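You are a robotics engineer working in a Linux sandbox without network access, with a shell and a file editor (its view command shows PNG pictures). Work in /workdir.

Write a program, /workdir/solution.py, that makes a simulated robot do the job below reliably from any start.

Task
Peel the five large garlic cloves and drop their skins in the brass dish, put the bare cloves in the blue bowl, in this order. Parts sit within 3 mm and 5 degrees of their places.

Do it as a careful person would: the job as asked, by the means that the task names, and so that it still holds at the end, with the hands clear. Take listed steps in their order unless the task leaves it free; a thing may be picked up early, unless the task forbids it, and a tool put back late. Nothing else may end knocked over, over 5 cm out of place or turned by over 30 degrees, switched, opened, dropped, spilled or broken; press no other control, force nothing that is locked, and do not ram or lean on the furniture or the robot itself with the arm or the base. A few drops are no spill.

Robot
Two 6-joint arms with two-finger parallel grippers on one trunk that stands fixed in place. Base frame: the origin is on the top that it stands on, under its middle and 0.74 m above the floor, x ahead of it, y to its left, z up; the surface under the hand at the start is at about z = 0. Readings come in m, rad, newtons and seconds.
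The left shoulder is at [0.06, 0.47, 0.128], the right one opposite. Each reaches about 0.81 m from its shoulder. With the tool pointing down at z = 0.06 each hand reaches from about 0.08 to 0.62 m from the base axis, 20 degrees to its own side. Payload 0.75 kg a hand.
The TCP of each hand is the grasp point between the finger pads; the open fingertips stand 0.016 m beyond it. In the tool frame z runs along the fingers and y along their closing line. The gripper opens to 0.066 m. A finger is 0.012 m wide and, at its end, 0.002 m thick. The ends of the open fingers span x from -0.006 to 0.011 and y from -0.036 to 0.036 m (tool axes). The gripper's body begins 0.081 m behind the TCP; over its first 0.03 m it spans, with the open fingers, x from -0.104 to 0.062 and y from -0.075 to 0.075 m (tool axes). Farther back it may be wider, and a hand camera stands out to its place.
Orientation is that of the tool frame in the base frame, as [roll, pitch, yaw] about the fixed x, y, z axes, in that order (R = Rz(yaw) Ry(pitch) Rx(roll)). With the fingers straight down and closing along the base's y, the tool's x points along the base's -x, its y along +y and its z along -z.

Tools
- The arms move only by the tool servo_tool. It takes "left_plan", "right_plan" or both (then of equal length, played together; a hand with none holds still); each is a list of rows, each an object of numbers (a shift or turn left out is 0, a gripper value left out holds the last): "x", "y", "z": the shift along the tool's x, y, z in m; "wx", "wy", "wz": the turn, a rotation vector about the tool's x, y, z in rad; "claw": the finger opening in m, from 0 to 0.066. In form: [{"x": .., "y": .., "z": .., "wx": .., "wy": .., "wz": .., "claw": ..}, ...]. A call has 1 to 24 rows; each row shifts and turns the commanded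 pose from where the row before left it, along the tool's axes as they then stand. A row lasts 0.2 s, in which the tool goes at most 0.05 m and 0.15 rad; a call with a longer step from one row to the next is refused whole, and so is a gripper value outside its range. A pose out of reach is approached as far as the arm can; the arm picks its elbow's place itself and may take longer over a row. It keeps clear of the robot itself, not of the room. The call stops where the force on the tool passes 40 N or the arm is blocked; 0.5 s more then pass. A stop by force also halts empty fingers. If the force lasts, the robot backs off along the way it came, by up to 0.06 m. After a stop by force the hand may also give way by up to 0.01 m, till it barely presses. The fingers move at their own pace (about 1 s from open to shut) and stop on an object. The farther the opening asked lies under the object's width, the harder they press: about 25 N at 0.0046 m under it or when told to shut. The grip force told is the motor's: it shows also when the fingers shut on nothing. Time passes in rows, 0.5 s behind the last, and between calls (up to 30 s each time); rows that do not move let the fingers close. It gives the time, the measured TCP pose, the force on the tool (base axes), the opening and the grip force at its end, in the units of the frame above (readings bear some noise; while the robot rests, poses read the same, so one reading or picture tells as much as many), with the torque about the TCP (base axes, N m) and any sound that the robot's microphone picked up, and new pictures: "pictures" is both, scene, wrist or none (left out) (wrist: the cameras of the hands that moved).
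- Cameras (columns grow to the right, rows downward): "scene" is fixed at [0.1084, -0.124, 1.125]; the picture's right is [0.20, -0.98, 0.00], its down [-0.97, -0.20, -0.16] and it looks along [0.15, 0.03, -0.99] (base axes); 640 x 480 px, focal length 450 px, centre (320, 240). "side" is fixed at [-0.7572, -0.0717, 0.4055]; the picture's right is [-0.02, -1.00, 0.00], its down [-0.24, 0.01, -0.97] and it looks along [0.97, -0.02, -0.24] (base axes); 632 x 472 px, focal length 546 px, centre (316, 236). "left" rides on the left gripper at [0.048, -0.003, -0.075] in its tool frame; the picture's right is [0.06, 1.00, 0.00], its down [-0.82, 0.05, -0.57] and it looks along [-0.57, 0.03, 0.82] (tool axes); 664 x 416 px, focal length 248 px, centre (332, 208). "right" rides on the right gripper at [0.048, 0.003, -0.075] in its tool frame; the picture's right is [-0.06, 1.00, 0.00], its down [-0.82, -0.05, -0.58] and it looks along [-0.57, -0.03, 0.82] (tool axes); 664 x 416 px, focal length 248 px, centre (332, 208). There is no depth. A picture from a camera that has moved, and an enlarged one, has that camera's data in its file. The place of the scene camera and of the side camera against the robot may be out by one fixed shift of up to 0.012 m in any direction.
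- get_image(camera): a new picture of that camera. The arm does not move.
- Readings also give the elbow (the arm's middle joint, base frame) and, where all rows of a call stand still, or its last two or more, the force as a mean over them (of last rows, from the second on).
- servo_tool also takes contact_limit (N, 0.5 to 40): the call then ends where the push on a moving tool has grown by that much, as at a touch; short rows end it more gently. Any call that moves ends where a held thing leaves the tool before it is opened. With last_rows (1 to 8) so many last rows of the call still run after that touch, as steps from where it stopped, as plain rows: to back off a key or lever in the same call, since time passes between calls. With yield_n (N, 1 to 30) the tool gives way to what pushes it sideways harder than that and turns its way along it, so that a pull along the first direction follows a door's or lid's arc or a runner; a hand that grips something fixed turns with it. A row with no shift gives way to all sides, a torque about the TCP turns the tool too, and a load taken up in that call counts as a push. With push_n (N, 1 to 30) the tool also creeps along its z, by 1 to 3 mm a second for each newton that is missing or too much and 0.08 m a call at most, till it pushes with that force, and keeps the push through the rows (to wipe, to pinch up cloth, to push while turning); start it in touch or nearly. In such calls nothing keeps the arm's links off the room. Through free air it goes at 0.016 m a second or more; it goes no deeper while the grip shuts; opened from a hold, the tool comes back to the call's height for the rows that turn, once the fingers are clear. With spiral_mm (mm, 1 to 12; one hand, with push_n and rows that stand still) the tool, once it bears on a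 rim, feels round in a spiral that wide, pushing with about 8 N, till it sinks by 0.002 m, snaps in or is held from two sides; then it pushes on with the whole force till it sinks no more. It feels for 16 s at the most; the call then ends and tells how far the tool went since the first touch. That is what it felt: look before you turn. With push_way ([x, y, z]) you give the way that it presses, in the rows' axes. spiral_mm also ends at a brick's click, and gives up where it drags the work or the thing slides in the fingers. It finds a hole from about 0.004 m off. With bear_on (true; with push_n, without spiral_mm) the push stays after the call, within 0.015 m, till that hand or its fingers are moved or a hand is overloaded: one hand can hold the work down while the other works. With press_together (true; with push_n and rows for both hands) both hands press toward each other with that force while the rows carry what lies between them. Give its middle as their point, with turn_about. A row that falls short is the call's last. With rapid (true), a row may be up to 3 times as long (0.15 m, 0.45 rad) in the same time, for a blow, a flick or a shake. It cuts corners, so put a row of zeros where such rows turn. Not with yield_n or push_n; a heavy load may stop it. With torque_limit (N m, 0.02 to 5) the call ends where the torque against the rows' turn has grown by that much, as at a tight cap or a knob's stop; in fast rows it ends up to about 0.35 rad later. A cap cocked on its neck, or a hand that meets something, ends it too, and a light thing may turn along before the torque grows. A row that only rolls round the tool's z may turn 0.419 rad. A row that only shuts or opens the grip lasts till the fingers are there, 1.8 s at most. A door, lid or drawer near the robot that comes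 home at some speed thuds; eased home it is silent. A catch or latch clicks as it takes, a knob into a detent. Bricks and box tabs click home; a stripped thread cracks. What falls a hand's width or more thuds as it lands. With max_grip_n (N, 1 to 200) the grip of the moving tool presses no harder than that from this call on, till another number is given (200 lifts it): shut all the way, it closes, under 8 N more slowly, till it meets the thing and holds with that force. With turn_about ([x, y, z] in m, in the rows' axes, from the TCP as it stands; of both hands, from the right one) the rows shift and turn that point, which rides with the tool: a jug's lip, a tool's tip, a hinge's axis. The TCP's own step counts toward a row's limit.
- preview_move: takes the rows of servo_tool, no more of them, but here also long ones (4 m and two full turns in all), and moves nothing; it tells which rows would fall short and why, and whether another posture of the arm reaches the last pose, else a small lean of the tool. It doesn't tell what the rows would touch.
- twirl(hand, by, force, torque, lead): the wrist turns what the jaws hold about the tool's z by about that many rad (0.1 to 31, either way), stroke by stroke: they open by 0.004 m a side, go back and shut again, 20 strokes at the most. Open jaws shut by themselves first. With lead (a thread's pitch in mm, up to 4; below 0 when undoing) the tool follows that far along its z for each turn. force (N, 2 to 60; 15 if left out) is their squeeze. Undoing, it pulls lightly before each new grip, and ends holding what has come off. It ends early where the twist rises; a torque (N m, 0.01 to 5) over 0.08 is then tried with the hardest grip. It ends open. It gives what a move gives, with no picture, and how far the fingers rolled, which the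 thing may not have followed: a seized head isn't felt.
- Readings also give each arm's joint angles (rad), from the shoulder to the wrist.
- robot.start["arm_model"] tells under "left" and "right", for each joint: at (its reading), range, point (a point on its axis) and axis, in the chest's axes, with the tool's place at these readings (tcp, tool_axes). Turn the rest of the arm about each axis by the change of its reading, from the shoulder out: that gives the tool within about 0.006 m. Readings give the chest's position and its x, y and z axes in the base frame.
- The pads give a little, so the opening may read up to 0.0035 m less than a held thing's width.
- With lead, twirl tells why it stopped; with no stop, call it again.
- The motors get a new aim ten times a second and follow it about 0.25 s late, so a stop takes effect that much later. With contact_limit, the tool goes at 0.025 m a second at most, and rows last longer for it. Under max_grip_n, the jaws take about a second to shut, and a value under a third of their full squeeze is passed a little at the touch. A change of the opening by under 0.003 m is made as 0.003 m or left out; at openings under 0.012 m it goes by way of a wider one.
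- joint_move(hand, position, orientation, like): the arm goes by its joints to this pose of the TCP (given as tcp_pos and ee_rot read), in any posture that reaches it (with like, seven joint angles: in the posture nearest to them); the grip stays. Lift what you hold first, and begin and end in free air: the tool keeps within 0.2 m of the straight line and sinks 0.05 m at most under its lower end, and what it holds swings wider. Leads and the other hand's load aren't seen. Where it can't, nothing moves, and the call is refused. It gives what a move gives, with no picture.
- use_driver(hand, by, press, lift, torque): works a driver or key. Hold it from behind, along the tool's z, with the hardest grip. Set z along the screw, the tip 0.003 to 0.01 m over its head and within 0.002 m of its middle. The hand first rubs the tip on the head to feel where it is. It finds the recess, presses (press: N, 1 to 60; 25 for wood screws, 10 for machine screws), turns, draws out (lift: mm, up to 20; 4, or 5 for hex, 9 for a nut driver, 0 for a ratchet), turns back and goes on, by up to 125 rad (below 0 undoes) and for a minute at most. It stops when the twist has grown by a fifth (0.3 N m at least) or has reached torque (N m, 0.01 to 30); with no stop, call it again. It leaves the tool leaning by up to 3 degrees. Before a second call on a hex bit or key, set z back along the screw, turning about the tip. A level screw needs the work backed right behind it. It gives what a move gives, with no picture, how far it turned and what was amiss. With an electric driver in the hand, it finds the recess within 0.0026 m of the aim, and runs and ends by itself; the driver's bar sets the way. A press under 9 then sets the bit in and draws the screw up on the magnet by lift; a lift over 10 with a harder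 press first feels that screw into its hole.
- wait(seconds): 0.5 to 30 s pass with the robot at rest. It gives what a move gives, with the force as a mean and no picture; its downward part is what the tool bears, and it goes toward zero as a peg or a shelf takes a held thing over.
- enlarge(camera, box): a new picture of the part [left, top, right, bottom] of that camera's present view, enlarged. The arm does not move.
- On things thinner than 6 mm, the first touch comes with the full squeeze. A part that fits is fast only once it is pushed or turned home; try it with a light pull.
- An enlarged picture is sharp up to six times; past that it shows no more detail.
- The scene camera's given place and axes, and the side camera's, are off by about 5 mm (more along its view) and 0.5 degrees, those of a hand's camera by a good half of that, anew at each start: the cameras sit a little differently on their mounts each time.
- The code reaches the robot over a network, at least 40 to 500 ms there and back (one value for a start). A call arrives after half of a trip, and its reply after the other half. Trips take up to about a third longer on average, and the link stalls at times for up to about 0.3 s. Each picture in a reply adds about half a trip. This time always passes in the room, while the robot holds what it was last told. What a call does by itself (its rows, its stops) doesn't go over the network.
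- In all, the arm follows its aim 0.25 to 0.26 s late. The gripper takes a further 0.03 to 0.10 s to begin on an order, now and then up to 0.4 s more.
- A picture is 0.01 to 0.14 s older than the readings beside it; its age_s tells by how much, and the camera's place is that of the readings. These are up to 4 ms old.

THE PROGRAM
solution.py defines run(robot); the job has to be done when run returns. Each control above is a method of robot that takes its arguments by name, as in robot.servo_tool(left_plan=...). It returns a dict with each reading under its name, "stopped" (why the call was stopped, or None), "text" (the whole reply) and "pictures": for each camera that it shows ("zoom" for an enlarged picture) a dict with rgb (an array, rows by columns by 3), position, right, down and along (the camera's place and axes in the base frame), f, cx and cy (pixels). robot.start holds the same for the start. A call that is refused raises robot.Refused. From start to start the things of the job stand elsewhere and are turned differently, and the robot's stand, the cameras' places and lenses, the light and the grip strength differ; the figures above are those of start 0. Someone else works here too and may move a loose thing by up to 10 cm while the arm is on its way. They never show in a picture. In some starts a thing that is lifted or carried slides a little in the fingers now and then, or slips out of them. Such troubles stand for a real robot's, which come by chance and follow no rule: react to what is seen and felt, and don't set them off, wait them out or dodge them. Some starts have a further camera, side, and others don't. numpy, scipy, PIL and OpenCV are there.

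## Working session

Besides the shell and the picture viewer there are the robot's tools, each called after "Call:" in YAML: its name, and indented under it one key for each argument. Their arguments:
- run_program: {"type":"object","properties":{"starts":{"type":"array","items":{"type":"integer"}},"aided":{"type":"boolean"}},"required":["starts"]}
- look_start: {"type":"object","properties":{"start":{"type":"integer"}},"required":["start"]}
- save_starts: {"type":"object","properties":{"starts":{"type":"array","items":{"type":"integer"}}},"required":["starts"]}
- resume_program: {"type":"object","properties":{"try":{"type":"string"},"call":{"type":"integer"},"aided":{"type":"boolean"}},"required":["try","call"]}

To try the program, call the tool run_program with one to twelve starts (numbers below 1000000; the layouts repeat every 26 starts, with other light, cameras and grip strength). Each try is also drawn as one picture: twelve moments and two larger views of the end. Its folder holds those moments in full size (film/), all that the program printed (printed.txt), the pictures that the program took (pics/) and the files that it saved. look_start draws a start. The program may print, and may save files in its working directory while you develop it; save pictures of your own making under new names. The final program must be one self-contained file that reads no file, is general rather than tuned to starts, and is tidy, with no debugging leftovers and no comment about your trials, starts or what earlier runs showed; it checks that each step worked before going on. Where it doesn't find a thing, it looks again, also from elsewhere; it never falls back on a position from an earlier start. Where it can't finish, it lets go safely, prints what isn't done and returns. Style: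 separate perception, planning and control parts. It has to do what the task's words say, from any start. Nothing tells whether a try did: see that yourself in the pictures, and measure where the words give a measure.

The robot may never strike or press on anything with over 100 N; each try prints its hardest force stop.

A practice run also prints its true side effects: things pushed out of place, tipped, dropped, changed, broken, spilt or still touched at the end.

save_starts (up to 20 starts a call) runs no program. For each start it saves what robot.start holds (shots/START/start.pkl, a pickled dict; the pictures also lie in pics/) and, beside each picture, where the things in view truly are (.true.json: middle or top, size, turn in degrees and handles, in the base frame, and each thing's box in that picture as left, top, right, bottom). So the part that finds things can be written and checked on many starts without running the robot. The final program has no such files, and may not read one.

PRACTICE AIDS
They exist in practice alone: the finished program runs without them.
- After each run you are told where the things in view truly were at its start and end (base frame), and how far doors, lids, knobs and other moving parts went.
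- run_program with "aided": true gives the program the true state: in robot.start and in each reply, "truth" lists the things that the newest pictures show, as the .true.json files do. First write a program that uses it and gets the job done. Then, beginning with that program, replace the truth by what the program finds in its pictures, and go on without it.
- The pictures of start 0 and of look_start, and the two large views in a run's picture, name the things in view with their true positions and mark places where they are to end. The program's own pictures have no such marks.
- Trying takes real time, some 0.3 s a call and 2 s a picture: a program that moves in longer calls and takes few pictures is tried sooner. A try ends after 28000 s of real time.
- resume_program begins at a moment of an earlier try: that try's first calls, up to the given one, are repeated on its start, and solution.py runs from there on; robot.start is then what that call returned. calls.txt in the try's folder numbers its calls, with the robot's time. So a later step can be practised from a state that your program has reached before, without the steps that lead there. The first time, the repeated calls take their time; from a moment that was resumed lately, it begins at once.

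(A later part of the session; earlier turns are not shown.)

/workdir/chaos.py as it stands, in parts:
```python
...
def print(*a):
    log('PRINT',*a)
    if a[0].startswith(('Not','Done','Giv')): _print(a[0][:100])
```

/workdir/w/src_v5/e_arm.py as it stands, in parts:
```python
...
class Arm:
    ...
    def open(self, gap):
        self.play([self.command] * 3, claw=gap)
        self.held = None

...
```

```bash
cd /workdir; grep -n "grip \|TEXT" runs/024_start45/log.txt | grep -v "joints allow a turn about the tool's z of: [^\"]*\"\]$" | cut -c1-110 | sed -n 1,45p; python - <<'EOF'
import re
for l in open('/workdir/runs/024_start45/trace.txt'):
    m=re.search(r'F \[([^\]]*)\] gap ([\d.]+) ([\d.]+)',l)
    if m:
        F=eval(m[1]); 
        if abs(F[2])>13 or (float(m[3])>14 and float(m[2])>0.005): print(l[:110])
EOF
```

```text
39:[31 41s]   grip l 0.0169 10.2 at [75.2, 226.1, 20.4] q [1.51, -0.09, 2.45, -0.0, 0.78, 2.51]
69:[56 71s]   grip r 0.0034 32.9 at [410.7, -19.6, 162.1] q [0.76, 0.48, 1.23, 0.52, 1.06, 2.12]
70:[57 74s] TEXT None ["right joints allow a turn about the tool's z of: [0.873, -5.061]", 'heard: pop']
79:[63 80s] TEXT None ["right joints allow a turn about the tool's z of: [0.698, -5.236]", 'heard: thud']
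141:[110 142s]   grip r 0.0178 10.1 at [374.3, -47.8, 18.8] q [0.93, 0.72, 1.18, 0.0, 1.25, -1.16]
178:[135 176s]   grip l 0.0165 10.3 at [102.3, 292.2, 21.4] q [1.34, -0.29, 2.65, 0.0, 0.79, -1.51]
183:[138 181s] TEXT None ["left joints allow a turn about the tool's z of: [1.396, -4.538]", 'heard: thud']
212:[157 198s]   grip l 0.0168 10.5 at [46.8, 252.1, 18.2] q [1.63, -0.16, 2.53, 0.0, 0.77, 1.14]
246:[185 235s]   grip r 0.0028 32.7 at [411.9, -19.5, 169.4] q [0.75, 0.49, 1.18, 0.53, 1.11, 2.09]
247:[186 238s] TEXT None ["right joints allow a turn about the tool's z of: [0.873, -5.061]", 'heard: pop']
270:[203 262s] TEXT None ["left joints allow a turn about the tool's z of: [5.411, -0.524]", 'heard: thud']
340:[262 351s]   grip l 0.0169 9.6 at [61.7, 294.0, 21.9] q [1.56, -0.32, 2.67, -0.0, 0.8, -0.12]
345:[265 356s] TEXT None ["left joints allow a turn about the tool's z of: [2.967, -3.142]", 'heard: thud']
478:[379 525s]   grip l 0.0167 10.0 at [196.2, 312.3, 17.8] q [0.86, -0.19, 2.57, 0.0, 0.77, -2.18]
505:[401 556s]   grip r 0.0011 32.8 at [412.4, -24.6, 160.6] q [0.75, 0.47, 1.25, 0.52, 1.05, 2.13]
514:[408 563s]   grip r 0.0031 32.9 at [413.7, -19.3, 160.9] q [0.75, 0.49, 1.21, 0.52, 1.08, 2.11]
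515:[409 566s] TEXT None ["right joints allow a turn about the tool's z of: [0.873, -5.061]", 'heard: pop']
577:[456 625s]   grip l 0.0167 10.0 at [201.5, 273.6, 17.2] q [0.95, -0.09, 2.46, 0.0, 0.77, -1.85]
603:[477 656s]   grip r 0.0029 32.6 at [415.7, -17.1, 159.9] q [0.75, 0.5, 1.21, 0.52, 1.05, 2.12]
604:[478 658s] TEXT None ["right joints allow a turn about the tool's z of: [0.873, -5.061]", 'heard: pop']
789:[628 855s]   grip l 0.0167 9.7 at [94.5, 250.4, 21.8] q [1.41, -0.16, 2.52, 0.0, 0.79, -2.96]
818:[652 891s]   grip r 0.0031 32.9 at [414.8, -15.1, 171.4] q [0.75, 0.53, 1.12, 0.53, 1.16, 2.07]
819:[653 894s] TEXT None ["right joints allow a turn about the tool's z of: [0.873, -5.061]", 'heard: pop']
888:[705 958s]   grip l 0.0195 10.0 at [47.9, 264.5, 20.5] q [1.63, -0.21, 2.57, -0.0, 0.78, -0.58]
938:[741 996s]   grip l 0.0179 9.5 at [88.7, 302.0, 20.4] q [1.4, -0.33, 2.68, 0.0, 0.8, -0.82]
991:[780 1036s]   grip l 0.0176 9.6 at [104.0, 209.2, 20.2] q [1.4, -0.04, 2.38, 0.0, 0.78, -0.55]
1044:[819 1078s]   grip l 0.0175 9.9 at [129.0, 257.8, 20.5] q [1.26, -0.16, 2.52, -0.0, 0.78, 0.22]
1104:[865 1124s]   grip l 0.0176 10.0 at [450.5, 156.2, 15.5] q [0.67, 0.63, 1.35, 0.01, 1.16, 0.15]
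586 809.3 left rows 2 [118.2, 247.0, 19.1] F [-0.8, 4.2, 14.8] gap 0.065 0.1 q [1.31, -0.13, 0.0, 2.5, 0.0, 0.
617 844.3 left rows 4 [96.8, 247.6, 32.9] F [-2.1, 2.0, 23.1] gap 0.0351 0.0 q [1.4, -0.2, 0.0, 2.51, 0.0, 0.8
620 846.7 left rows 2 [96.4, 248.1, 26.8] F [-2.4, 2.3, 21.0] gap 0.0353 0.0 q [1.41, -0.18, 0.0, 2.51, -0.0, 
701 952.9 left rows 2 [48.1, 263.1, 18.6] F [1.2, 4.2, 18.1] gap 0.035 0.1 q [1.63, -0.2, 0.0, 2.57, -0.0, 0.7
737 990.7 left rows 2 [89.5, 300.7, 18.7] F [-2.6, 2.5, 13.7] gap 0.0354 0.1 q [1.39, -0.32, 0.0, 2.68, 0.01, 
775 1029.7 left rows 2 [103.4, 209.6, 18.6] F [0.4, 4.4, 18.3] gap 0.0344 0.0 q [1.4, -0.03, 0.0, 2.38, 0.0, 0
```

```bash
cd /workdir && ls && cat build.sh final.sh && wc -l src/*.py && cat src/a_head.py src/b_shapes.py
```

```text
__pycache__
base0.py
body1.py
body2.py
build.sh
chaos.py
dev.py
dl.py
ed.py
exp.py
final.sh
fitfing.py
fitshape.py
fitshape2.py
lg.sh
lib.py
lr.sh
mkexp.py
mont.py
pics
runs
shots
solution.py
src
start0
t1.py
t10.py
t11.py
t12.py
t13.py
t14.py
t15.py
t16.py
t17.py
t18.py
t19.py
t2.py
t3.py
t4.py
t5.py
t6.py
t7.py
t8.py
t9.py
v.py
vis0.py
w
#!/bin/sh
cd /workdir; cat src/a_head.py src/b_shapes.py src/c_vision.py src/d_plan.py src/e_arm.py src/f_job.py dev.py > solution.py; python -m py_compile solution.py
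#!/bin/sh
cd /workdir; cat src/a_head.py src/b_shapes.py src/c_vision.py src/d_plan.py src/e_arm.py src/f_job.py | grep -v '\.dbg' > solution.py
   95 src/a_head.py
  141 src/b_shapes.py
  382 src/c_vision.py
  289 src/d_plan.py
  191 src/e_arm.py
  322 src/f_job.py
 1420 total
"""Peel five garlic cloves with two arms.

The left hand holds a clove by its bare root end, the right hand pinches the skin's tail, draws the
skin off and drops it in the brass dish. The bare cloves wait on the plate until all skins are in
the dish, and then go into the blue bowl.

The fixed camera tells roughly where things are. Each grip is then guided by the camera of the hand
that grips, by fitting the clove's outline, because the joint readings are too coarse for it.
"""
from contextlib import suppress
from dataclasses import dataclass, replace

import cv2
import numpy as np
from scipy import ndimage
from scipy.optimize import least_squares
from scipy.spatial import KDTree
from scipy.spatial.transform import Rotation

UP = np.array([0.0, 0.0, 1.0])


class Trouble(Exception):
    """A step did not work; the message says which."""


# ======================================================================================
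# Geometry
# ======================================================================================

def unit(v):
    return np.asarray(v, float) / np.linalg.norm(v)


def turn(rotvec):
    return Rotation.from_rotvec(rotvec).as_matrix()


def turn_of(matrix):
    return Rotation.from_matrix(matrix).as_rotvec()


def heading(azimuth):
    return np.array([np.cos(azimuth), np.sin(azimuth), 0.0])


def azimuth_of(v):
    return float(np.arctan2(v[1], v[0]))


def wrapped(angle):
    return (angle + np.pi) % (2 * np.pi) - np.pi


def at_height(p, z):
    return np.array([p[0], p[1], z])


def apart(a, b):
    """Distance seen from above."""
    return float(np.hypot(a[0] - b[0], a[1] - b[1]))


@dataclass(frozen=True)
class Pose:
    p: np.ndarray
    R: np.ndarray

    def __matmul__(self, other):
        return Pose(self.p + self.R @ other.p, self.R @ other.R)

    def inverse(self):
        return Pose(-self.R.T @ self.p, self.R.T)

    def place(self, points):
        return np.asarray(points, float) @ self.R.T + self.p

    def shifted(self, by):
        return Pose(self.p + by, self.R)

    def backed(self, rise):
        """A tool's pose drawn back along its fingers until it is so much higher."""
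        return self.shifted(self.R[:, 2] * rise / self.R[2, 2])

    def backed_to(self, z):
        return self.backed(z - self.p[2])


def tool_axes(azimuth, lean=0.0, way=None):
    """Fingers down and the camera side facing `azimuth`; then the fingers lean that way, or toward `way`."""
    x = heading(azimuth)
    tilt = turn(lean * np.cross(-UP, x if way is None else heading(way)))
    return tilt @ np.column_stack([x, np.cross(-UP, x), -UP])


# ======================================================================================
# What is known of the things and of the fingers
# ======================================================================================

CLOVES = 5
COUNTER = np.array([[-0.06, -0.60], [0.66, 0.58]])     # its least and greatest x and y


def rings(profile, section):
    """Points of a body along x, from (station, radius) in mm and a section's Fourier terms."""
    angle = np.arange(20) * np.pi / 10
    bulge = 1 + sum(c * np.cos(k * angle) + s * np.sin(k * angle) for k, c, s in section)
    return 1e-3 * np.array([[x, r * b * np.sin(a), r * b * np.cos(a)]
                            for x, r in profile for a, b in zip(angle, bulge)])


# A clove's frame starts at its root end; x runs to the tail and z is up while it lies.
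SECTION = ((2, -0.055, 0.055), (3, 0.06, 0.005))
ROOT_END = rings(((-0.1, 3.5), (1.5, 6.15), (4, 7.9), (8.5, 9.1), (13, 9.4)), SECTION)
FLESH_TIP = rings(((13, 9.3), (18.5, 8.6), (23.5, 7.0), (28, 4.9), (35.5, 1.0)), SECTION)
SKIN_BELLY = rings(((13, 9.45), (18.5, 9.08), (23.5, 7.56), (28, 5.47)), SECTION)
SKIN_MOUTH = rings(((10.3, 9.6), (13, 9.7)), SECTION)
SKIN_NECK = rings(((28, 5.47), (33, 2.7), (36.2, 1.46)), SECTION)
TAIL = np.vstack([rings(((36.2, 2.25),), ((2, 0.11, 0.16),)), rings(((44, 1.7),), ((2, -0.4, 0.05),)),
                  rings(((51.9, 1.47),), ((2, -0.22, -0.05),))])
BELLY = np.array([0.018, 0.0, 0.0])     # a point inside every kind of piece
BELLY_HEIGHT = 0.008                    # how high it is above what the piece lies on
LYING_DROOP = np.radians(11.3)


@dataclass(frozen=True, eq=False)
class Kind:
    """A clove in its skin, a bare clove or an empty skin, as convex parts of each material."""
    name: str
    flesh: tuple
    skin: tuple

    @property
    def parts(self):
        return self.flesh + self.skin


WHOLE = Kind("unpeeled clove", (ROOT_END,), (SKIN_BELLY, SKIN_NECK, TAIL))
BARE = Kind("bare clove", (ROOT_END, FLESH_TIP), ())
SKIN = Kind("skin", (), (np.vstack([SKIN_MOUTH, SKIN_BELLY]), SKIN_NECK, TAIL))


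@dataclass(frozen=True)
class Vessel:
    name: str
    material: str
    radius: float
    rim: float          # heights above the counter
    floor: float
    room: float         # radius of the floor

    def radius_at(self, z):
        return np.interp(z, (0.0, self.rim), (self.room + 0.006, self.radius))

    def intrusion(self, middle, points):
        """How far the points reach in through the outside of the wall; below zero they stay clear."""
        z = points[:, 2]
        return np.minimum(self.radius_at(z) - np.hypot(*(points - middle).T[:2]), 2 * (self.rim + 0.004 - z)).max()


PLATE = Vessel("plate", "steel", 0.105, 0.014, 0.003, 0.087)
BOWL = Vessel("blue bowl", "blue", 0.093, 0.080, 0.005, 0.050)
DISH = Vessel("brass dish", "brass", 0.068, 0.041, 0.004, 0.048)
OPEN = Vessel("open counter", "stone", 0.0, 0.0, 0.0, 0.080)
GOALS = {SKIN: DISH, BARE: BOWL}


@dataclass(frozen=True)
class Piece:
    kind: Kind
    pose: Pose
    holder: Vessel = OPEN

    @staticmethod
    def resting(kind, belly, azimuth, standing=False):
        """A piece that lies on its side, or a skin that stands on its open end."""
        R = turn(azimuth * UP) @ turn([0.0, -np.pi / 2 if standing else LYING_DROOP, 0.0])
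        return Piece(kind, Pose(belly - R @ BELLY, R))

    @property
    def azimuth(self):
        return azimuth_of(self.axis)

    @property
    def belly(self):
        return self.pose.place(BELLY)

    @property
    def axis(self):
        return self.pose.R[:, 0]

    @property
    def points(self):
        return self.pose.place(np.vstack(self.kind.parts))

    def at(self, station):
        return self.pose.place([station, 0.0, 0.0])

    def carried(self, frame):
        return replace(self, pose=frame @ self.pose)

    def shifted(self, by):
        return replace(self, pose=self.pose.shifted(by))

    def levelled(self, eye, floor):
        """The piece moved onto a floor, along the line of sight as far as that is steep enough to tell."""
        ray, rise = unit(self.belly - eye), floor + BELLY_HEIGHT - self.belly[2]
        return self.shifted(at_height(ray * rise * ray[2] / (ray[2] ** 2 + 0.1), rise))


NARROW_OPEN, WIDE_OPEN = 0.034, 0.066
TIP_Z = 0.0155                          # the fingertips' end, in the tool frame
TIP_NEAR, TIP_FAR = 0.0089, -0.0012     # their corners along the tool's x


def fingertip_edges(gap):
    """Points on the outline of both fingertips as the hand's camera sees it, and their tangents."""
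    points, tangents = [], []
    for side in (-1, 1):
        y = gap / 2 - 0.0001
        corners = np.array([[TIP_NEAR + 0.0026, y + 0.0084, TIP_Z - 0.014], [TIP_NEAR, y + 0.0015, TIP_Z],
                            [TIP_NEAR, y, TIP_Z], [TIP_FAR, y, TIP_Z],
                            [TIP_FAR - 0.0049, y + 0.00135, TIP_Z - 0.014]]) * [1, side, 1]
        for a, b, count in zip(corners, corners[1:], (14, 2, 8, 14)):
            points.append(a + np.linspace(0.15, 0.85, count)[:, None] * (b - a))
            tangents.append(np.tile(unit(a - b) * side, (count, 1)))
    return np.vstack(points), np.vstack(tangents)


def hand_points(gap):
    """Points on the fingers' edges, on the near face of the gripper's body and on the camera's line of sight."""
    fingers = [[x, side * y, TIP_Z - d] for d in np.arange(0, 0.09, 0.006) for side in (-1, 1)
               for x in (TIP_FAR - 0.35 * d, TIP_NEAR + 0.186 * d) for y in (0.008, gap / 2 + 0.0015 + 0.5 * d)]
    body = [[x, y, -0.081] for x in np.linspace(-0.104, 0.062, 8) for y in np.linspace(-0.075, 0.075, 7)]
    return np.array(fingers + body), np.linspace([0.012, 0.0, 0.0], [0.055, 0.0, -0.075], 12)
```

```bash
cd /workdir && cat src/c_vision.py
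```

```text
# ======================================================================================
# Perception
# ======================================================================================

@dataclass(frozen=True)
class View:
    """A picture with its camera; the pose's axes are the picture's right, down and along.

    `tint` is how the counter looks to this camera. All colours are judged against it.
    """
    rgb: np.ndarray
    pose: Pose
    f: float
    centre: np.ndarray
    tint: np.ndarray = None

    @staticmethod
    def of(picture, tint=None):
        axes = np.column_stack([picture[k] for k in ("right", "down", "along")])
        pose = Pose(np.array(picture["position"], float), Rotation.from_matrix(axes).as_matrix())
        view = View(np.asarray(picture["rgb"]), pose, picture["f"], np.array([picture["cx"], picture["cy"]]))
        return replace(view, tint=counter_tint(view) if tint is None else tint)

    @property
    def size(self):
        return np.array(self.rgb.shape[1::-1])

    def depth(self, points):
        return (points - self.pose.p) @ self.pose.R[:, 2]

    def project(self, points):
        local = (np.asarray(points, float) - self.pose.p) @ self.pose.R
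        return self.centre + self.f * local[..., :2] / np.maximum(local[..., 2:], 1e-3)

    def rays(self, pixels):
        flat = (np.asarray(pixels, float) - self.centre) / self.f
        return np.concatenate([flat, np.ones_like(flat[..., :1])], -1) @ self.pose.R.T

    def shows(self, points):
        pixels = self.project(points)
        return np.all((pixels >= 0) & (pixels <= self.size), axis=-1)

    def box_around(self, points, margin):
        """A box of the picture's proportions around the points, inside the picture."""
        pixels = np.clip(self.project(points), 0, self.size)
        low, high = pixels.min(0) - margin, pixels.max(0) + margin
        size = self.size * np.clip(np.max((high - low) / self.size), 1 / 6, 0.98)
        corner = np.clip((low + high - size) / 2, 0, self.size - size)
        return [int(round(v)) for v in np.r_[corner, corner + size]]

    def silhouette(self, parts, pose):
        mask = np.zeros(self.rgb.shape[:2], np.uint8)
        for part in parts:
            corners = np.clip(self.project(pose.place(part)), -5000, 5000)
            cv2.fillConvexPoly(mask, cv2.convexHull(corners.astype(np.int32)), 1)
        return mask > 0


def sample(image, pixels):
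    x, y = (np.atleast_2d(pixels[..., k] - 0.5).astype(np.float32) for k in (0, 1))
    values = cv2.remap(image, x, y, cv2.INTER_LINEAR, borderMode=cv2.BORDER_REPLICATE)
    return values.reshape(pixels.shape[:-1] + image.shape[2:])


def blurred(image, sigma):
    return cv2.GaussianBlur(image.astype(np.float32), (0, 0), sigma)


def grown(mask, by):
    """The mask with its edge moved outward by so many pixels, or inward if that is below zero."""
    if by < 0:
        return ~grown(~mask, -by)
    return cv2.distanceTransform((~mask).astype(np.uint8), cv2.DIST_L2, 5) <= by


def filled(mask):
    """The mask's large patches, each widened to its convex hull."""
    hulls = np.zeros(mask.shape, np.uint8)
    for contour in cv2.findContours(mask.astype(np.uint8), cv2.RETR_EXTERNAL, cv2.CHAIN_APPROX_SIMPLE)[0]:
        if cv2.contourArea(contour) > 250:
            cv2.fillConvexPoly(hulls, cv2.convexHull(contour), 1)
    return hulls > 0


def chroma(rgb):
    """Per pixel: log(red / green), log(green / blue) and brightness."""
    smooth = blurred(rgb, 1.2)
    log = np.log(smooth + 6)
    return np.dstack([log[..., 0] - log[..., 1], log[..., 1] - log[..., 2], smooth.mean(2)])


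def level_grid(low, high, cell, z):
    axes = [np.arange(a, b, cell) for a, b in zip(low, high)]
    return np.stack(np.meshgrid(*axes, [z], indexing="ij"), -1)[:, :, 0]


def counter_tint(view):
    grid = level_grid((0.0, -0.5), (0.56, 0.5), 0.008, 0.0)
    values = sample(chroma(view.rgb), view.project(grid[view.shows(grid)]))
    return np.median(values[values[:, 2] > 0.6 * np.percentile(values[:, 2], 75)], axis=0)


class Colours:
    """Masks of the materials in one picture."""

    def __init__(self, view):
        values = chroma(view.rgb)
        red, yellow = values[..., 0] - view.tint[0], values[..., 1] - view.tint[1]
        light = values[..., 2] / view.tint[2]
        self.dark = light < 0.5
        self.blue = (red < -0.3) & (yellow < -0.2)
        self.brass = (yellow > 0.45) & (red > 0.05)
        self.skin = (red - 0.4 * yellow > 0.125) & (red > 0.05) & (yellow < 0.15) & (light > 0.25)
        self.flesh = (yellow - red > 0.11) & (yellow > 0.05) & (yellow < 0.45) & (light > 0.25)


class Chart:
    """Redraws the counter as from straight above, true to scale on one level."""

    def __init__(self, view, level, cell):
        coarse = level_grid(*COUNTER, 0.01, level)
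        shown = coarse[view.shows(coarse)] if view.shows(coarse).any() else coarse[0]
        self.points = level_grid(shown.min(0)[:2] - 0.01, shown.max(0)[:2] + 0.01, cell, level)
        self.pixels, self.shown = view.project(self.points), view.shows(self.points)
        self.pixels_per_cell = cell * view.f / np.abs(view.depth(shown)).min()

    def image(self, image):
        return sample(blurred(image, 0.3 * self.pixels_per_cell), self.pixels)

    def mask(self, mask):
        return (self.image(mask) > 0.5) & self.shown


def find_vessel(view, vessel):
    """The middle of a vessel's floor, found by its round edge; None if it is not in view."""
    cell = 0.002
    chart, colours = Chart(view, vessel.rim, cell), Colours(view)
    log = np.log(chart.image(view.rgb.mean(2)) + 8)
    smooth = cv2.medianBlur(np.abs(blurred(log, 0.7) - blurred(log, 1.6)), 5) < 0.012
    smooth = grown(grown(smooth, -2), 2)
    if vessel is PLATE:
        material, radius = smooth & chart.mask(~(colours.dark | colours.blue | colours.brass)), vessel.room
    else:
        material, radius = chart.mask(getattr(colours, vessel.material)), vessel.radius
    hidden = (~chart.shown | grown(grown(chart.mask(colours.dark), -3), 6)
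              | grown(grown(chart.mask(colours.skin | colours.flesh), -1.5), 6.5))
    other = ~(material | hidden)
    offsets = cell * np.arange(-60, 61)
    beyond = np.hypot(offsets, offsets[:, None]) - radius
    inside, outside = (-0.038 < beyond) & (beyond < -0.003), (0 < beyond) & (beyond < 0.025)

    def share(mask, ring):
        return cv2.filter2D(np.float32(mask), -1, np.float32(ring / ring.sum()), borderType=cv2.BORDER_CONSTANT)

    agree = np.array([share(material, inside), share(other, outside)])
    disagree = np.array([share(other, inside), share(material & ~hidden, outside)])
    best = np.unravel_index(np.argmax((agree - disagree).sum(0)), other.shape)
    find_vessel.dbg=(agree[:, best[0], best[1]],disagree[:, best[0], best[1]],material,other)
    sure = all(pro[best] > max(0.15, 2.5 * contra[best]) for pro, contra in zip(agree, disagree))
    return at_height(chart.points[best], vessel.floor) if sure else None


def aligned(view, middle):
    """The view turned so that it shows the bowl where that is known to stand; unchanged if it shows too little."""
    colours, turned = Colours(view), view
    blue = filled(grown(grown(colours.blue, -3), 3))
    clear = blue | ~grown(grown(colours.dark, -4), 4)
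    bowl = np.array([BOWL.radius_at(z) * heading(a) + z * UP for z in (0.0, BOWL.rim) for a in np.arange(0, 6.3, 0.2)])
    for _ in range(8):
        shape = turned.silhouette([bowl], Pose(at_height(middle, 0.0), np.eye(3))) & clear
        if min(shape.sum(), blue.sum()) < 3000:
            return view
        found, wanted = (unit(turned.rays(np.argwhere(mask).mean(0)[::-1])) for mask in (blue, shape))
        turned = replace(view, pose=Pose(view.pose.p, turn(np.cross(found, wanted)) @ turned.pose.R))
    return turned if np.sum(shape & blue) > 0.7 * np.sum(shape | blue) else view


CELL, MARGIN = 0.001, 56        # of the charts on which pieces are sought; no piece reaches farther, in cells


def footprint(piece, slant):
    """Cells that a piece at the origin covers to a slanting view, and what each shows: 0 flesh, 1 skin, 2 either."""
    canvas = np.zeros((2 * MARGIN, 2 * MARGIN), np.uint8)
    layers = [(1, part) for part in piece.kind.flesh] + [(2, part) for part in piece.kind.skin]
    for material, part in layers[::-1] if piece.axis @ np.r_[slant, 1.0] < 0 else layers:      # the far end first
        points = piece.pose.place(part)
        corners = np.round((points[:, :2] - points[:, 2:] * slant) / CELL) + MARGIN
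        cv2.fillConvexPoly(canvas, cv2.convexHull(corners[:, ::-1].astype(np.int32)), material)
    cells = 2 * np.argwhere(canvas[::2, ::2])
    near_flesh, near_skin = (cv2.dilate(np.uint8(canvas == k), np.ones((7, 7)))[tuple(cells.T)] for k in (1, 2))
    return cells - MARGIN, near_skin * (1 + near_flesh)


def best_fit(masks, templates):
    """The template that explains most of the masks: its piece, the cell that it is at, its match and its cells."""
    spots = np.argwhere(grown(masks[2], -2))
    spots = spots[spots.sum(1) % 2 == 0]
    most, best = -np.inf, (None, None, 0.0, None)
    for turned in templates if len(spots) else ():
        matches = np.array([masks[material, spots[:, :1] + cells[:, 0], spots[:, 1:] + cells[:, 1]].mean(1)
                            for _, cells, material in turned])
        gains = (matches - 0.3) * np.array([len(cells) for _, cells, _ in turned])[:, None]
        k, spot = np.unravel_index(ndimage.gaussian_filter1d(gains, 1, axis=0, mode="wrap").argmax(), gains.shape)
        if gains[k, spot] > most:
            piece, cells, _ = turned[k]
            most, best = gains[k, spot], (piece, spots[spot], matches[k, spot], spots[spot] + cells)
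    return best


def chart_garlic(view, holder):
    """A fine chart, and its masks of flesh and of skin inside the bowl, the dish or neither."""
    chart, colours = Chart(view, holder.floor + BELLY_HEIGHT, CELL), Colours(view)
    blue, brass = filled(chart.mask(colours.blue)), filled(chart.mask(colours.brass))
    region = {BOWL: blue, DISH: brass}.get(holder, ~(blue | brass))
    return chart, region & chart.mask(colours.flesh), region & chart.mask(colours.skin)


def count_heap(view, kind):
    """About how many bare cloves are in the bowl, or skins in the dish, by the area that they cover."""
    _, flesh, skin = chart_garlic(view, GOALS[kind])
    mask, area_of_one = (skin, 320) if kind is SKIN else (flesh, 380)
    return round(grown(grown(grown(mask, 1), -2.5), 1.5).sum() / area_of_one)


def find_pieces(view, holder):
    """The cloves and skins that lie in a vessel, or on the open counter."""
    chart, *materials = chart_garlic(view, holder)
    flesh, skin = (mask & ~grown(grown(grown(mask, 2), -27), 35) for mask in materials)     # no huge patches
    masks = np.array([flesh, skin, grown(grown(flesh | skin, 1.5), -1.5)])
    forms = [[Piece.resting(SKIN, np.zeros(3), 0.0, standing=True)]] + [
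        [Piece.resting(kind, np.zeros(3), azimuth) for azimuth in np.radians(np.arange(0, 360, 7.5))]
        for kind in (SKIN, BARE, WHOLE) if holder is not DISH]
    labels, _ = ndimage.label(grown(grown(masks[2], -3.5), 22))
    pieces = []
    for label, box in enumerate(ndimage.find_objects(labels), 1):
        ray = chart.points[box].mean((0, 1)) - view.pose.p
        templates = [[(piece, *footprint(piece, ray[:2] / ray[2])) for piece in turned] for turned in forms]
        left = np.pad(masks[:, box[0], box[1]] & (labels[box] == label), ((0, 0), (MARGIN, MARGIN), (MARGIN, MARGIN)))
        while True:
            piece, spot, match, cells = best_fit(left, templates)
            if match < 0.6:
                break
            place = chart.points[box][0, 0] + at_height(CELL * (spot - MARGIN), 0.0)
            pieces.append(replace(piece.shifted(place), holder=holder))
            find_pieces.dbg.append(round(match,2))
            taken = np.zeros(left.shape[1:], bool)
            taken[tuple(cells.T)] = True
            left &= ~grown(taken, 2.5)
    return pieces
find_pieces.dbg=[]


def recognise(view, known):
    """A lying piece in the direction in which a hand's camera sees it, at the distance that it is known to have."""
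    eye, distance = view.pose.p, np.linalg.norm(known.belly - view.pose.p)
    alike = [seen.shifted(eye + distance * unit(seen.belly - eye) - seen.belly)
             for seen in find_pieces(view, known.holder) if seen.kind is known.kind]
    near = [seen for seen in alike if np.linalg.norm(seen.belly - known.belly) < 0.055]
    if not near:
        raise Trouble(f"the {known.kind.name} is not where it was seen")
    return min(near, key=lambda seen: np.linalg.norm(seen.belly - known.belly) - 0.01 * seen.axis @ known.axis)


def outline_points(view, mask, count=150):
    """Sub-pixel points on a blob's edge, denser where it bends, and a point just outside each."""
    contours, _ = cv2.findContours(mask.astype(np.uint8), cv2.RETR_EXTERNAL, cv2.CHAIN_APPROX_NONE)
    edge = ndimage.gaussian_filter1d(max(contours, key=len)[:, 0] + 0.5, 1.5, axis=0, mode="wrap")
    along = ndimage.gaussian_filter1d(edge, 3.0, axis=0, order=1, mode="wrap")
    outward = np.c_[-along[:, 1], along[:, 0]] / (np.linalg.norm(along, axis=1)[:, None] + 1e-9)
    share = np.cumsum(np.linalg.norm(outward - np.roll(outward, 1, 0), axis=1) + 25 / len(edge))
    keep = np.unique(np.searchsorted(share, np.linspace(0, share[-1], count, endpoint=False)))
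    edge, outward = edge[keep], outward[keep]
    steps = np.arange(-3, 4.01, 0.5)
    profile = sample(blurred(view.rgb, 0.8), edge[:, None] + steps[:, None] * outward[:, None])
    change = profile[:, 2:] - profile[:, :-2]
    grey = change.mean(2)
    weight = (grey ** 2 + 9 * ((change - grey[..., None]) ** 2).sum(2)) ** 2 + 1e-9
    return edge + outward * (weight @ steps[1:-1] / weight.sum(1))[:, None], edge + 4 * outward


def distance_to_outline(pixels, view, parts, pose):
    """Signed distance in pixels to the outline of a shape that is made of convex parts."""
    distances = []
    for part in parts:
        corners = view.project(pose.place(part))
        hull = corners[cv2.convexHull(corners.astype(np.float32), returnPoints=False)[:, 0]]
        side = np.roll(hull, -1, 0) - hull
        normal = np.c_[side[:, 1], -side[:, 0]] / (np.linalg.norm(side, axis=1)[:, None] + 1e-12)
        distances.append((pixels @ normal.T - (normal * hull).sum(1)).max(1))
    return np.min(distances, axis=0)


def fit_outline(view, edge, doubtful, guess, expected, turn_doubt, scales):
    """The pose whose outline lies on the edge points, and the misfit in m.

    `expected` is what is known beforehand: its axes are right within `turn_doubt` (rad, about each).
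    Doubtful points may be the edge of a finger in front, so they count only near or outside the outline.
    """
    depth, parts = view.depth(expected.belly), expected.kind.parts
    mm_per_pixel = 1e3 * depth / view.f

    def pose_of(x):
        R = expected.pose.R @ turn(x[3:] * 0.05)
        return Pose(guess.place(BELLY) + view.pose.R @ x[:3] * 1e-3 - R @ BELLY, R)

    def residuals(x, used, scale):
        pose = pose_of(x)
        off = distance_to_outline(edge[used], view, parts, pose) * mm_per_pixel / scale
        prior = np.r_[x[3:] * 0.05 / turn_doubt, (view.depth(pose.place(BELLY)) - depth) / 0.012]
        return np.r_[np.sign(off) * np.sqrt(np.log1p(off ** 2)), 1.5 * prior]

    x = np.r_[np.zeros(3), turn_of(expected.pose.R.T @ guess.R) / 0.05]
    used = ~doubtful if np.mean(doubtful) < 0.6 else np.ones_like(doubtful)
    for scale in scales:
        x = x + least_squares(lambda d: residuals(x + d, used, scale), np.zeros(6), max_nfev=25, ftol=1e-4).x
        off = distance_to_outline(edge, view, parts, pose_of(x)) * mm_per_pixel
        used = ~doubtful | (off > -0.6)
    return pose_of(x), 1e-3 * np.median(np.abs(off[used])) if used.any() else np.inf


def measure(view, expected, slack, turn_doubt):
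    """The piece fitted closely to its outline; None if no such piece is within `slack` of its expected place."""
    kind, colours = expected.kind, Colours(view)
    pixels_per_mm = 1e-3 * view.f / view.depth(expected.belly)
    coloured = colours.flesh & bool(kind.flesh) | colours.skin & bool(kind.skin)
    coloured = grown(ndimage.binary_fill_holes(grown(coloured, 0.6 * pixels_per_mm)), -1.2 * pixels_per_mm)
    coloured = grown(coloured, 0.6 * pixels_per_mm)
    pose = expected.pose
    for reach, scales in ((slack, (2.0, 0.7)), (0.002, (0.7, 0.3))):
        shape = view.silhouette(kind.parts, pose)
        labels, _ = ndimage.label(coloured & grown(shape, 1e3 * reach * pixels_per_mm))
        areas = np.bincount(labels.ravel(), minlength=2)[1:]
        if not shape.any() or areas.max() < 0.35 * shape.sum():
            return None
        blob = labels == areas.argmax() + 1
        if reach == slack:
            found, wanted = (view.rays(np.argwhere(mask).mean(0)[::-1]) for mask in (blob, shape))
            pose = pose.shifted((found - wanted) * view.depth(expected.belly))
        edge, outside = outline_points(view, blob)
        real = np.all((outside > 1) & (outside < view.size - 1), axis=1) & (sample(np.float32(coloured), outside) < 0.5)
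        if real.sum() < 25:
            return None
        doubtful = sample(np.float32(colours.dark), outside[real]) > 0.5
        pose, misfit = fit_outline(view, edge[real], doubtful, pose, expected, np.array(turn_doubt), scales)
    flesh, skin = view.silhouette(kind.flesh, pose), view.silhouette(kind.skin, pose)
    colour = colours.flesh & flesh | colours.skin & skin
    body = (skin if kind.skin else flesh) & (colour | ~colours.dark)
    measure.dbg=(pose,edge[real],misfit,colour[body].sum()/max(body.sum(),1))
    return replace(expected, pose=pose) if misfit < 0.0006 and colour[body].sum() > 0.65 * body.sum() else None


def fit_mount(view, gap):
    """Corrects a hand camera's pose (in the tool frame) so that the fingertips lie where it sees them."""
    points, tangents = fingertip_edges(gap)
    across = view.project(points + 1e-3 * tangents) - view.project(points)
    outward = np.c_[across[:, 1], -across[:, 0]] / np.linalg.norm(across, axis=1)[:, None]
    grey = blurred(view.rgb, 1.0).mean(2)
    light = np.log(grey + 8)
    offset = np.zeros(3)
    for span, step, reach in ((0.012, 0.0008, 4), (0.001, 0.0002, 2)):
        axis = np.arange(-span, span + 1e-9, step)
        offsets = offset + np.stack(np.meshgrid(axis, axis, axis), -1).reshape(-1, 3)
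        pixels = view.project(points + offsets[:, None])
        contrast = sample(light, pixels + reach * outward) - sample(light, pixels - reach * outward)
        scores = np.clip(contrast, -0.3, 0.7).mean(1)
        offset = offsets[scores.argmax()]
    steps = np.arange(-5, 5.1, 0.5)
    pixels = view.project(points + offset)
    profile = sample(grey, pixels[:, None] + steps[:, None] * outward[:, None])
    weight = np.maximum(profile[:, 2:] - profile[:, :-2], 0) ** 4 + 1e-9
    seen = pixels + outward * (weight @ steps[1:-1] / weight.sum(1))[:, None]

    def mount_of(x):
        return Pose(view.pose.p - offset - 1e-3 * x[:3], view.pose.R @ turn([0, 0, 0.01 * x[3]]))

    def residuals(x):
        return np.r_[((seen - replace(view, pose=mount_of(x)).project(points)) * outward).sum(1), 0.3 * x]

    fit = least_squares(residuals, np.zeros(4), loss="cauchy", f_scale=0.7)
    return mount_of(fit.x), scores.max() > 0.3 and np.median(np.abs(fit.fun)) < 0.8
```

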